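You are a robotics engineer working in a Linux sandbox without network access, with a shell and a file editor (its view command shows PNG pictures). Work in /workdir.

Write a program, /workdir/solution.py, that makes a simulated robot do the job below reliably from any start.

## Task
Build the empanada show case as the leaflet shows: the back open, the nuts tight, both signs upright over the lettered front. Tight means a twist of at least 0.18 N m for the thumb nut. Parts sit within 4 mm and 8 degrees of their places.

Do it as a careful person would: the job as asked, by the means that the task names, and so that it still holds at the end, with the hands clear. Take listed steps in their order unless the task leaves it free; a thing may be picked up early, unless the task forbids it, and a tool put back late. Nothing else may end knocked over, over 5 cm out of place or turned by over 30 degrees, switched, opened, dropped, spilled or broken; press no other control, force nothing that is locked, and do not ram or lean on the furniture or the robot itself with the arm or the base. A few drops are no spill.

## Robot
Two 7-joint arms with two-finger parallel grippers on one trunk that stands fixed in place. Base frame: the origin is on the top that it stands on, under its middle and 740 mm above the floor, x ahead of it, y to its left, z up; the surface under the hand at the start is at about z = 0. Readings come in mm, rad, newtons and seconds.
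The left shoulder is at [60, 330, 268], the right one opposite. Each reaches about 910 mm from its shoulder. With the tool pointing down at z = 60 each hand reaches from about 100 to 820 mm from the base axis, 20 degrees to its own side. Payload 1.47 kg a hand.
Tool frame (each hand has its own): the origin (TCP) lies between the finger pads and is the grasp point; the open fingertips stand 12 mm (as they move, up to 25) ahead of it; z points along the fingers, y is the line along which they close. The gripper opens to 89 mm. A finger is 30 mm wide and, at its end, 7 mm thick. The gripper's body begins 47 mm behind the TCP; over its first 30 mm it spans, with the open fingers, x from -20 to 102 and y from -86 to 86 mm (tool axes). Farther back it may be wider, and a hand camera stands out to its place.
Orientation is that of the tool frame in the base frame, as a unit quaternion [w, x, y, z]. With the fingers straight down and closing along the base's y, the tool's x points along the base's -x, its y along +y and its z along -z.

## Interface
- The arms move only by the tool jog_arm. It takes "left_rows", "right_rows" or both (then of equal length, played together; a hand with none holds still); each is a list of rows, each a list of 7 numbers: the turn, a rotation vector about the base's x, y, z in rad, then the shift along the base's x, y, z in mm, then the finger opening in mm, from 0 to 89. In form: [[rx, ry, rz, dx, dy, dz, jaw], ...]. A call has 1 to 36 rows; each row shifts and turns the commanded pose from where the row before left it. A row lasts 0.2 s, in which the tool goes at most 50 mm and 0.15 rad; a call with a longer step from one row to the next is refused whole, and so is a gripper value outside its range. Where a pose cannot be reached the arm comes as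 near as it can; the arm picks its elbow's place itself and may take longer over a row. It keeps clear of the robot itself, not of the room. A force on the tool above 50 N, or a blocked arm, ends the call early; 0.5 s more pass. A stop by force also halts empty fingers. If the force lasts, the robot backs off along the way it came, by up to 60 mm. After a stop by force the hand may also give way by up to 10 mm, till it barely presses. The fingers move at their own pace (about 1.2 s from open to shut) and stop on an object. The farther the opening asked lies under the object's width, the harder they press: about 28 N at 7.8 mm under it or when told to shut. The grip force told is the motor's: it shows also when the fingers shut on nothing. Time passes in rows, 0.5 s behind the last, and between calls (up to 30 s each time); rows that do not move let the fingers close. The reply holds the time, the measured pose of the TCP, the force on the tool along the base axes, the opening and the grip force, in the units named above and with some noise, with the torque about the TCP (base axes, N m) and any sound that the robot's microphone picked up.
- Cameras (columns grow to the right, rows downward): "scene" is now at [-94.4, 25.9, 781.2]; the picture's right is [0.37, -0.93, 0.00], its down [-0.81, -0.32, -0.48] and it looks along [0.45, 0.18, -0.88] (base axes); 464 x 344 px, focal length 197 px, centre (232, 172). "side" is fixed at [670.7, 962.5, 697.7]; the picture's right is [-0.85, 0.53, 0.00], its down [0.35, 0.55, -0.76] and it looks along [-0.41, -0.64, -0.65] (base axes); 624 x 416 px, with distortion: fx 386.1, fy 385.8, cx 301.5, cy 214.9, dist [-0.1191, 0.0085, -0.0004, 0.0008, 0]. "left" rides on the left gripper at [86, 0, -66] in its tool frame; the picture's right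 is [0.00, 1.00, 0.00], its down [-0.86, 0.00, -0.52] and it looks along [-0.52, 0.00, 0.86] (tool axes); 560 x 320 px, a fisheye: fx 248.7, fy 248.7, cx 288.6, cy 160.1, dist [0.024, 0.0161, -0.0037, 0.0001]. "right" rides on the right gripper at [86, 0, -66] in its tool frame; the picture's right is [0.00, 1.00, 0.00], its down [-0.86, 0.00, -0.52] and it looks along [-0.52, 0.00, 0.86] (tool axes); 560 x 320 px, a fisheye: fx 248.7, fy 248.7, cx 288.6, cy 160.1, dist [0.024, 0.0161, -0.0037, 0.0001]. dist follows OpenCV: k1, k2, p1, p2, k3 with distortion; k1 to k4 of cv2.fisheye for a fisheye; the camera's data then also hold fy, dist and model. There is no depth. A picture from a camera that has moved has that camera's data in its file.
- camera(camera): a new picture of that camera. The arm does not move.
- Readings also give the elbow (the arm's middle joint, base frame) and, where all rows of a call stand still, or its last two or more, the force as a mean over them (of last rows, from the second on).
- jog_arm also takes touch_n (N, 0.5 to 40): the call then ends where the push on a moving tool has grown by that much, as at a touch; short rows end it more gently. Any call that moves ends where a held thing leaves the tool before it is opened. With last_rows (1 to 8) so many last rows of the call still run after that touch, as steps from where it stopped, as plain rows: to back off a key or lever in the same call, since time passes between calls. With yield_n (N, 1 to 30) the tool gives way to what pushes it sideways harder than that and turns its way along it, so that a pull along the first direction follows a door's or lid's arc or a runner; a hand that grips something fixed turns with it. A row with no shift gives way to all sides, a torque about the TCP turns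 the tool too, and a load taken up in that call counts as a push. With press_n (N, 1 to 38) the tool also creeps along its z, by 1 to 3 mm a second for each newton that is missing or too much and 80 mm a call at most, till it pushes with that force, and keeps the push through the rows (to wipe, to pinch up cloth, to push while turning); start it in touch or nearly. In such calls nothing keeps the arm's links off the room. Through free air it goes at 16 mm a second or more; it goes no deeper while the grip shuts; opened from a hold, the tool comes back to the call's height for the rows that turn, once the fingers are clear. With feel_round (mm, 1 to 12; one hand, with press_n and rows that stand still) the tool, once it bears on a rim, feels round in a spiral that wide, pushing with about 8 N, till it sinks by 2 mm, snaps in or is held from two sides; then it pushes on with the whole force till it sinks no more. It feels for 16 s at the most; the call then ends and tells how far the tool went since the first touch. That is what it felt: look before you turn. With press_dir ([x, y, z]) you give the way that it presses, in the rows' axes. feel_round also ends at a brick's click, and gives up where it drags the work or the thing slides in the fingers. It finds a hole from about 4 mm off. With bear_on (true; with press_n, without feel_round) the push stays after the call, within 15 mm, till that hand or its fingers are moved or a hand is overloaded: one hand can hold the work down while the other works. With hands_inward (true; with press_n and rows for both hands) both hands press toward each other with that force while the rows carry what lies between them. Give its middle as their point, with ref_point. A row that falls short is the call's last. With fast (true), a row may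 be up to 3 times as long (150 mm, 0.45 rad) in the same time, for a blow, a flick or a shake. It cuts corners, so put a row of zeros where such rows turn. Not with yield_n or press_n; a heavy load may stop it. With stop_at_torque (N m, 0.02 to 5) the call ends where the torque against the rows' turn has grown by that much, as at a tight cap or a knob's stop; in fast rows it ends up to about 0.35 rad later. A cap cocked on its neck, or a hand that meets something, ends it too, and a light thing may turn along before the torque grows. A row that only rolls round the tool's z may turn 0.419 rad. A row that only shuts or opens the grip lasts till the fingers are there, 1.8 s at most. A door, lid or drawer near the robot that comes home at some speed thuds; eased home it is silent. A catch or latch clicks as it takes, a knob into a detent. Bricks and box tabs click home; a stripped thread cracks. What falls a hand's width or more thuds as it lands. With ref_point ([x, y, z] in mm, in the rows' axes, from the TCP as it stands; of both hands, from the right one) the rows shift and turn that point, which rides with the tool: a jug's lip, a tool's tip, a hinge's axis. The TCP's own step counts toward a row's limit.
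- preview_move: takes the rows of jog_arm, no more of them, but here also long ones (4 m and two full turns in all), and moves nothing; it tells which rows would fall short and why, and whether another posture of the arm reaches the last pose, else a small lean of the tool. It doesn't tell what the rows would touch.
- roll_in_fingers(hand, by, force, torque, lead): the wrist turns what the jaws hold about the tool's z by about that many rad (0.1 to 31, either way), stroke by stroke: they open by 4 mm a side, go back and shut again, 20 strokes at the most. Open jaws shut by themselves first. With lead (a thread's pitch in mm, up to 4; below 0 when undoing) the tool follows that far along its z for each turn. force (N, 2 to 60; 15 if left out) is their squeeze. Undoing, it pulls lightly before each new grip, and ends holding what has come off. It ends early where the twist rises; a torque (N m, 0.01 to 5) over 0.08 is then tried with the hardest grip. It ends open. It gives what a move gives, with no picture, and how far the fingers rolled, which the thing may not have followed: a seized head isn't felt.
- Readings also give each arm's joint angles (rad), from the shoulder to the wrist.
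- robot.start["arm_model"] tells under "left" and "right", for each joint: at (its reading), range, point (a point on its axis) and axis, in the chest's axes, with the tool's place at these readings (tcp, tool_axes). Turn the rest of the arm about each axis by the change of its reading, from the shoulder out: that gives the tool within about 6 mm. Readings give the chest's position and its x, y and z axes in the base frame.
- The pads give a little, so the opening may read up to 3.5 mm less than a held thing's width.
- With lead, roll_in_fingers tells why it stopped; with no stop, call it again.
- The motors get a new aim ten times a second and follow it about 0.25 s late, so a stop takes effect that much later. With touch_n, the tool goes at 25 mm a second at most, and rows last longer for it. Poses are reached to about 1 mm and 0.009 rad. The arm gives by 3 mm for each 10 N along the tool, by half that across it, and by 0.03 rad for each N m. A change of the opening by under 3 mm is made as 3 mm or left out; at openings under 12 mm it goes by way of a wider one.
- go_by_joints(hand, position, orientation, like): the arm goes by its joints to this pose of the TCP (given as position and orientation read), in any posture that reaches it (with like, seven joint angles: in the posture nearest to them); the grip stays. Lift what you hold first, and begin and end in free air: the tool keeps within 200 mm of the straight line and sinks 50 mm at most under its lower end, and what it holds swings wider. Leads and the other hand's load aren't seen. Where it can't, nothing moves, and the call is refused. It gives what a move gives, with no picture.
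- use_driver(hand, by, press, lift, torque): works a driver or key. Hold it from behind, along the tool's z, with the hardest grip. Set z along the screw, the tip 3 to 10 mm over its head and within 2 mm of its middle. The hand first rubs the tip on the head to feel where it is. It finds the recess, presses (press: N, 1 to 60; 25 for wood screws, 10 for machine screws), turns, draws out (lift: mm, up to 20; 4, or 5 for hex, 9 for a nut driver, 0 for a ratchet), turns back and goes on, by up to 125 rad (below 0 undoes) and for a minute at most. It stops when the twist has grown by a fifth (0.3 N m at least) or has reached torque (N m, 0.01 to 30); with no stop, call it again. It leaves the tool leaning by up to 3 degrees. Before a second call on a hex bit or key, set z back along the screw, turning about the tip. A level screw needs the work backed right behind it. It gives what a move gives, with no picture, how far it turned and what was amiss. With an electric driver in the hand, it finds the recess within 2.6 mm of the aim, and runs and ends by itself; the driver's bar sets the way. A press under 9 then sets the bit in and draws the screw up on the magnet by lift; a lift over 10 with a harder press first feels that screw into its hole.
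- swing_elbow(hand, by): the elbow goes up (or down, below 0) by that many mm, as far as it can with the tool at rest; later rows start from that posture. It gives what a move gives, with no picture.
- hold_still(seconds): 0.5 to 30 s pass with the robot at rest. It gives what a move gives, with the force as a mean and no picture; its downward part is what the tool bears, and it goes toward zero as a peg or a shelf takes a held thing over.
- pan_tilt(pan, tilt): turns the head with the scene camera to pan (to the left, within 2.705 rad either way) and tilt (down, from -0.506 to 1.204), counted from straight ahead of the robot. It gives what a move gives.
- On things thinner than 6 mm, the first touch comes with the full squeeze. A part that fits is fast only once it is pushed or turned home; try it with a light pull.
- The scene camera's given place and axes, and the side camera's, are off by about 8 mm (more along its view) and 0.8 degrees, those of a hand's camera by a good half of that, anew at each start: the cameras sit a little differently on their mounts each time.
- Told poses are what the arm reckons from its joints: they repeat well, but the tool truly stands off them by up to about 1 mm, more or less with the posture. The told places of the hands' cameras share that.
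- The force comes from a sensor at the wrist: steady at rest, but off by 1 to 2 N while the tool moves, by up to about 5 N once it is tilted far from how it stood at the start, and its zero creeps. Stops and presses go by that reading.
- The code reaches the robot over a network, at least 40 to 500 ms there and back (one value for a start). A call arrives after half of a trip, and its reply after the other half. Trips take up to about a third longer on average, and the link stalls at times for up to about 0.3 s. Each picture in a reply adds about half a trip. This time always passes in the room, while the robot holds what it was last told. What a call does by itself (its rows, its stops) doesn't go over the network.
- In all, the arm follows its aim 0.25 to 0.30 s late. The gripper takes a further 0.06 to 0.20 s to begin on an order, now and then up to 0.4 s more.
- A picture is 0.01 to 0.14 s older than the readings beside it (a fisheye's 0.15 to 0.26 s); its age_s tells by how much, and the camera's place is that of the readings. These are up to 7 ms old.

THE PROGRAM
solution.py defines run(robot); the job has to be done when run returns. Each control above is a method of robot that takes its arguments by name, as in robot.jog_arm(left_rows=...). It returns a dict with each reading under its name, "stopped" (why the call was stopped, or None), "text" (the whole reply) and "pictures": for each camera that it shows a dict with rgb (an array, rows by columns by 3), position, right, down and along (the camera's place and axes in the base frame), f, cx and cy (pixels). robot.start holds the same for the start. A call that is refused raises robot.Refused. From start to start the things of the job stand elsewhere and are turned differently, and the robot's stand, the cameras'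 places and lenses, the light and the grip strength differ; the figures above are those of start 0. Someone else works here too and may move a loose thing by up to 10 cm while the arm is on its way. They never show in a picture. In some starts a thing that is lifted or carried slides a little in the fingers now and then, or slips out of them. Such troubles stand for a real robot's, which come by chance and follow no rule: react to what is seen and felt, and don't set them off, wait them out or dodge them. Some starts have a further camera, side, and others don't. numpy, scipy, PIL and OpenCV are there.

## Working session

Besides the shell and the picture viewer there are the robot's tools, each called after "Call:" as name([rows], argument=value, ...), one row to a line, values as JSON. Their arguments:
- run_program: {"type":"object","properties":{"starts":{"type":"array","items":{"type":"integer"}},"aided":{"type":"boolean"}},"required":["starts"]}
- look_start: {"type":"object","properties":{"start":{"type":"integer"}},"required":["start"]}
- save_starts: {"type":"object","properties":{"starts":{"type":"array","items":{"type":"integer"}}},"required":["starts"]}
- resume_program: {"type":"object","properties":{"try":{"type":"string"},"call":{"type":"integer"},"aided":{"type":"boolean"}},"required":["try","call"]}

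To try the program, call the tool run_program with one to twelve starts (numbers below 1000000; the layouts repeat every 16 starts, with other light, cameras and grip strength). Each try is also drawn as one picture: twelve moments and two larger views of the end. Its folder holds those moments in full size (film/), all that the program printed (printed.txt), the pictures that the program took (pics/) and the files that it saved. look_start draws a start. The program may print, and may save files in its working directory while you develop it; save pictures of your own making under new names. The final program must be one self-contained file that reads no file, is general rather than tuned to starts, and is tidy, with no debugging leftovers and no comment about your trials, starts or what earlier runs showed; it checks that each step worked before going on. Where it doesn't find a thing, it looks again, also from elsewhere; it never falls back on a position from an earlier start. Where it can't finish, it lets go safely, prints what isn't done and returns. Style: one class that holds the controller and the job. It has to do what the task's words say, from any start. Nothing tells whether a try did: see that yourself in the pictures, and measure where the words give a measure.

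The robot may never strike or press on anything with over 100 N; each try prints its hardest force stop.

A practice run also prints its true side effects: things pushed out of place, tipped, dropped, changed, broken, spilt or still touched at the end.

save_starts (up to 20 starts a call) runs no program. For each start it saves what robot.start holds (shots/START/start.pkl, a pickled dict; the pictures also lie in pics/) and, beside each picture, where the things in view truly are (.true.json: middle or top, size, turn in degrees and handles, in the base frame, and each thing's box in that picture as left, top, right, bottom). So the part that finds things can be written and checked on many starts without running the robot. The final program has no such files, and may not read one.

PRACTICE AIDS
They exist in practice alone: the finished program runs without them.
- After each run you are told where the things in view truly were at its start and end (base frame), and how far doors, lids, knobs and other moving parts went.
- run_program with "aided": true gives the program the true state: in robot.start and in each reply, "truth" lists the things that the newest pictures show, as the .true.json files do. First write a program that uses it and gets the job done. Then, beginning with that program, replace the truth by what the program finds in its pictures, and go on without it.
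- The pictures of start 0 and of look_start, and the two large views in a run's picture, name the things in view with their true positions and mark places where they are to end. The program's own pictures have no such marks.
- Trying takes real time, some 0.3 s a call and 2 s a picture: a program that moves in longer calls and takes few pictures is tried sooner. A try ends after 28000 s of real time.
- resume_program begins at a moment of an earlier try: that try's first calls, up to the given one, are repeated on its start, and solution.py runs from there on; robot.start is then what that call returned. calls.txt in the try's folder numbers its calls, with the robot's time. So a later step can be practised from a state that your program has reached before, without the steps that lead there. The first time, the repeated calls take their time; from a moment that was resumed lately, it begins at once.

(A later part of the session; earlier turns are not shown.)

View /workdir/end45.png

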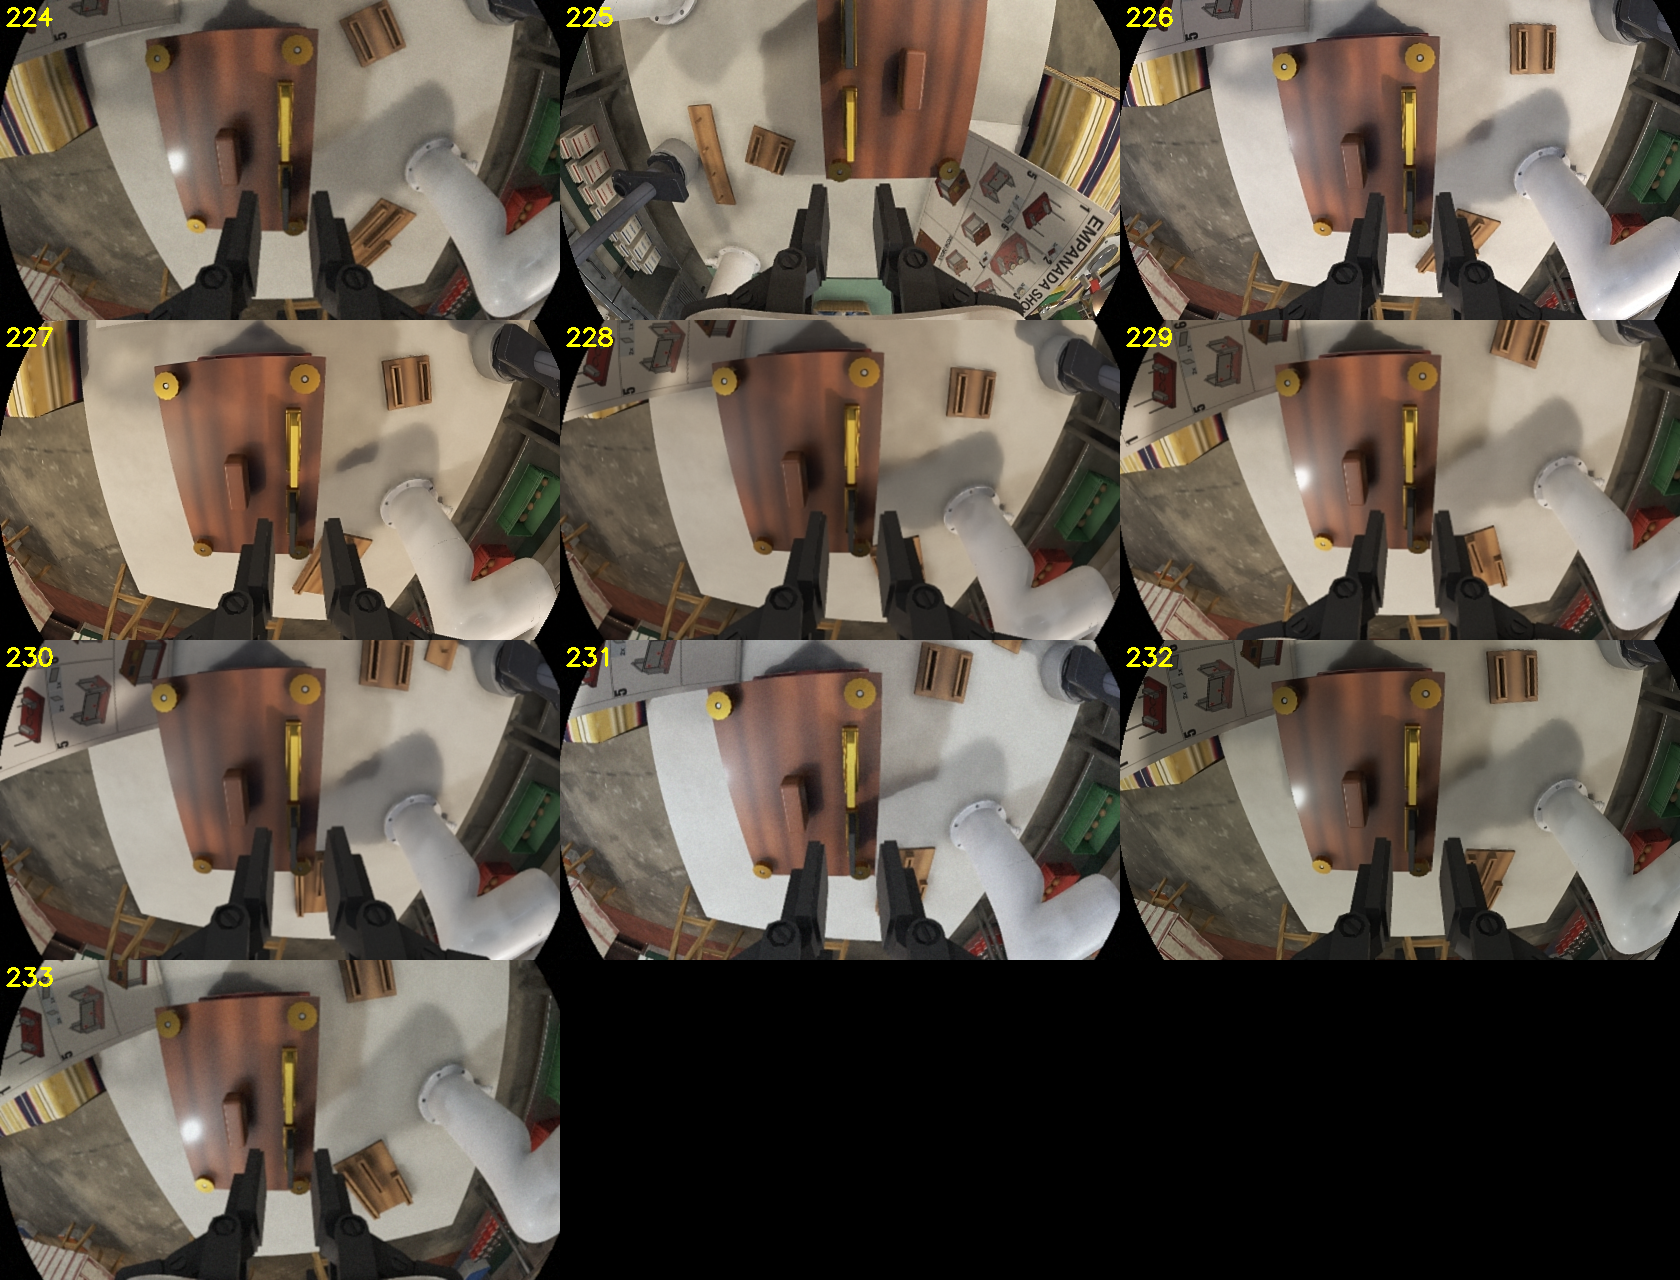

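```bash
cd /workdir && sed -n 1,130p solution.py; sed -n 1796,1820p solution.py; grep -n "#" solution.py | grep -i -E "start |run |trial|try |earlier|debug|truth" ; grep -n -E "open\(|imwrite|pickle|truth|np\.save|np\.load" solution.py; grep -n "^class \|^def " solution.py
```

```text
"""Builds the empanada show case.

Things are found in the pictures of a hand camera: roughly by colour and shape on
a plan of the table, then exactly by fitting their edges. Lengths are in mm and
angles in degrees. Poses are 4 x 4 matrices in the robot's base frame. A thing's
own frame lies in the middle of its underside, with x along its length; the case
has its lettered front towards its -y.
"""
import itertools
from contextlib import suppress
from functools import lru_cache
from types import SimpleNamespace

import cv2
import numpy as np
from numpy.linalg import inv, norm
from scipy.ndimage import gaussian_filter
from scipy.optimize import least_squares
from scipy.spatial.transform import Rotation

# Half length, half width and height.
SIZE = {
    'base': (120, 80, 27), 'roof': (120, 80, 8), 'whole case': (120, 80, 147), 'tray': (75, 42.5, 20),
    'tea light': (19, 19, 16), 'nut': (13, 13, 13), 'post': (12, 12, 120),
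    'long pane': (94.5, 2, 118), 'short pane': (54.5, 2, 118),
    'black sign': (28, 3, 44), 'yellow sign': (28, 3, 44),
    'post rack': (113.5, 20, 8), 'pane rack': (109, 56, 8), 'sign rack': (39, 39.5, 8),
}
COUNT = {'tea light': 2, 'post': 4, 'short pane': 2, 'nut': 4}
ROUND = ('tea light', 'nut')
PANES = ('long pane', 'short pane')
SIGNS = ('black sign', 'yellow sign')
RACKS = {
    'pane rack': [('long pane', 0, 45), ('short pane', 45, 0), ('short pane', -45, -45)],
    'post rack': [('post', x, 0) for x in (-90, -30, 30, 90)],
    'sign rack': [('yellow sign', 0, 24), ('black sign', 0, -24)],
}
RODS = [(102, -62), (102, 62), (-102, 62), (-102, -62)]
RINGS = (-28, 28)
HOLDERS = {'black sign': (-42, -52), 'yellow sign': (42, -52)}
HANDLE = 4  # how far the roof's handle lies behind its middle
DECK, LEDGE, EAVES, ROOF_TOP, HOLDER_TOP, ROD_TOP = 27, 53, 147, 155, 166, 167  # heights of the case
COLLAR = 4  # height of the narrow foot of a nut
PITCH = 1.0  # of the rods' thread
TIGHT = 0.24  # N m

# Height of the TCP over the thing's underside, its width there, and the opening to come with.
GRASP = {
    'tea light': (31, 38, 58), 'tray': (16.5, 85, 89), 'post': (105, 24, 42),
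    'long pane': (105, 4, 30), 'short pane': (105, 4, 30), 'roof': (37, 20, 46),
    'nut': (28.5, 26, 46), 'black sign': (46, 6, 24), 'yellow sign': (46, 6, 24),
}
SEARCH = (0, 1.2, -1.2, 2.4, -2.4, 0.6, -0.6, 3.6, -3.6)  # sideways offsets at which a slot is tried
CRUISE = 315  # height at which the TCP crosses the table
ELBOW = 500  # height under which the elbow is swung up again
UPPER_ARM, FOREARM = 298, 351
SURVEY = [(400, 560, 180), (300, 400, 90), (400, 300, 180), (300, 200, -90),
          (220, -20, -90), (300, -170, 180), (380, 0, 180)]  # x, y and yaw of the hand

# Colour contrasts that mark an edge; ANY takes every change of colour.
RED, WARM, YELLOW, DARK, BLACK, ANY = (1, -.5, -.5), (1, 0, -1), (.3, .7, -1), (-.5, -.5, 0), (-1.3, 0, .8), (0, 0, 0)

DOWN = np.diag([-1.0, 1.0, -1.0, 1.0])  # the tool with its fingers straight down
TABLE = ((0, -360), (640, 720))  # the area in which things are sought
BEYOND = (-200, 600)  # a spot off the table, behind the robot's left shoulder
BENCH = ((210, -180), (360, 560))  # the area in which things may be set down


class Trouble(Exception):
    """A step did not go as planned."""


class OutOfReach(Trouble):
    """The arm could not follow."""


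class Thing(SimpleNamespace):
    """A part or a rack: its kind, its pose, and its slot (rack, x, y) if it stands in one."""

    def __init__(self, kind, where, slot=None):
        super().__init__(kind=kind, where=where, slot=slot)

    @property
    def astray(self):
        """Whether it is neither in its rack nor, if it has none, upright on the table."""
        if self.kind in ('post', *PANES, *SIGNS):
            return not self.slot
        return norm(self.where[2] - [0, 0, 1, 0]) > 0.01

    def lose(self):
        """Marks it as astray, so that the next survey looks closely for it."""
        self.where, self.slot = pose(z=1) @ self.where, None
        return self


def pose(x=0, y=0, z=0, roll=0, pitch=0, yaw=0):
    """A shift and a turn, the latter given as a rotation vector."""
    matrix = np.eye(4)
    matrix[:3, :3] = cv2.Rodrigues(np.radians([float(roll), pitch, yaw]))[0]
    matrix[:3, 3] = x, y, z
    return matrix


def at(frame, points):
    return np.asarray(points, float) @ frame[:3, :3].T + frame[:3, 3]


def heading(frame):
    return np.degrees(np.arctan2(frame[1, 0], frame[0, 0]))


def slant(frame):
    """How far a frame's z is from the upright, up or down."""
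    return np.degrees(np.arccos(min(1, abs(frame[2, 2]))))


def apart(a, b):
    """Distance of two poses in plan."""
    return norm(a[:2, 3] - b[:2, 3])


def difference(a, b):
    """The shift and the rotation vector that lead from pose a to pose b."""
    return np.r_[b[:3, 3] - a[:3, 3], Rotation.from_matrix(b[:3, :3] @ a[:3, :3].T).as_rotvec(degrees=True)]


def between(a, b, share):
    change = share * difference(a, b)
    result = pose(0, 0, 0, *change[3:]) @ a
    result[:3, 3] = a[:3, 3] + change[:3]

    def run(self):
        steps = list(self.steps())
        try:
            self.use('right')
            self.travel(self.upright(-65, 470, CRUISE + 85, 35))
            self.use('left')
            for kind, place, method in steps:
                self.build_in(kind, place, method)
                if kind == 'tray':
                    with suppress(Trouble):
                        self.persist('nut', self.free_nuts)
                    self.clear_hand()
        except (Trouble, self.robot.Refused) as trouble:
            left = [kind for kind, *_ in steps[len(self.built):]]
            with suppress(Trouble, self.robot.Refused):
                self.clear_hand()
            print(f'Stopped: {trouble}. Not done:', ', '.join(left))
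        else:
            print('The show case is built.')


def run(robot):
    Builder(robot).run()
1709:            if turned > 8 * 360:  # it should be home by now: try it with a light pull
69:class Trouble(Exception):
73:class OutOfReach(Trouble):
77:class Thing(SimpleNamespace):
96:def pose(x=0, y=0, z=0, roll=0, pitch=0, yaw=0):
104:def at(frame, points):
108:def heading(frame):
112:def slant(frame):
117:def apart(a, b):
122:def difference(a, b):
127:def between(a, b, share):
134:def straight(a, b, step):
141:def nearest(poses, other):
145:def halves(kind):
149:def middle(kind, where):
153:def flipped(kind, where):
158:def turns(kind):
163:def ramp(value, zero, one):
167:def fingertip(opening):
172:def block(low, high, step):
179:def hand_points(opening):
190:def bulk(kind):
204:def corners(kind):
209:def rested(kind, where, slack):
222:def pinches(kind, where, leans):
236:def rim_pinches(kind, where, lean, inset):
247:def edge_bites(kind, where):
266:def moved(frame, edges):
272:def line(a, b, count, contrast=ANY):
278:def circle(x, y, z, radius, count, contrast=ANY):
284:def rounded(edges, radius, eye):
290:def tube(axis, radius, eye):
294:def rim(half_x, half_y, top, inset, step, contrast=ANY, foot=None, eye=None, x=0, y=0):
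307:def flanks(half_x, half_y, low, high, count, eye, contrast=ANY):
317:def trim(kind):
324:def silhouette(kind, eye, contrast):
335:def drum(radius, low, high, count, eye):
345:def outline(kind, eye, fallen):
404:def stencil(kind):
428:def cloud(kind):
441:class Builder:
1818:def run(robot):
```

```bash
cd /workdir && cmp solution.py runs/045_start224/solution.py && cmp solution.py runs/045_start233/solution.py && echo identical
```

```text
identical
```

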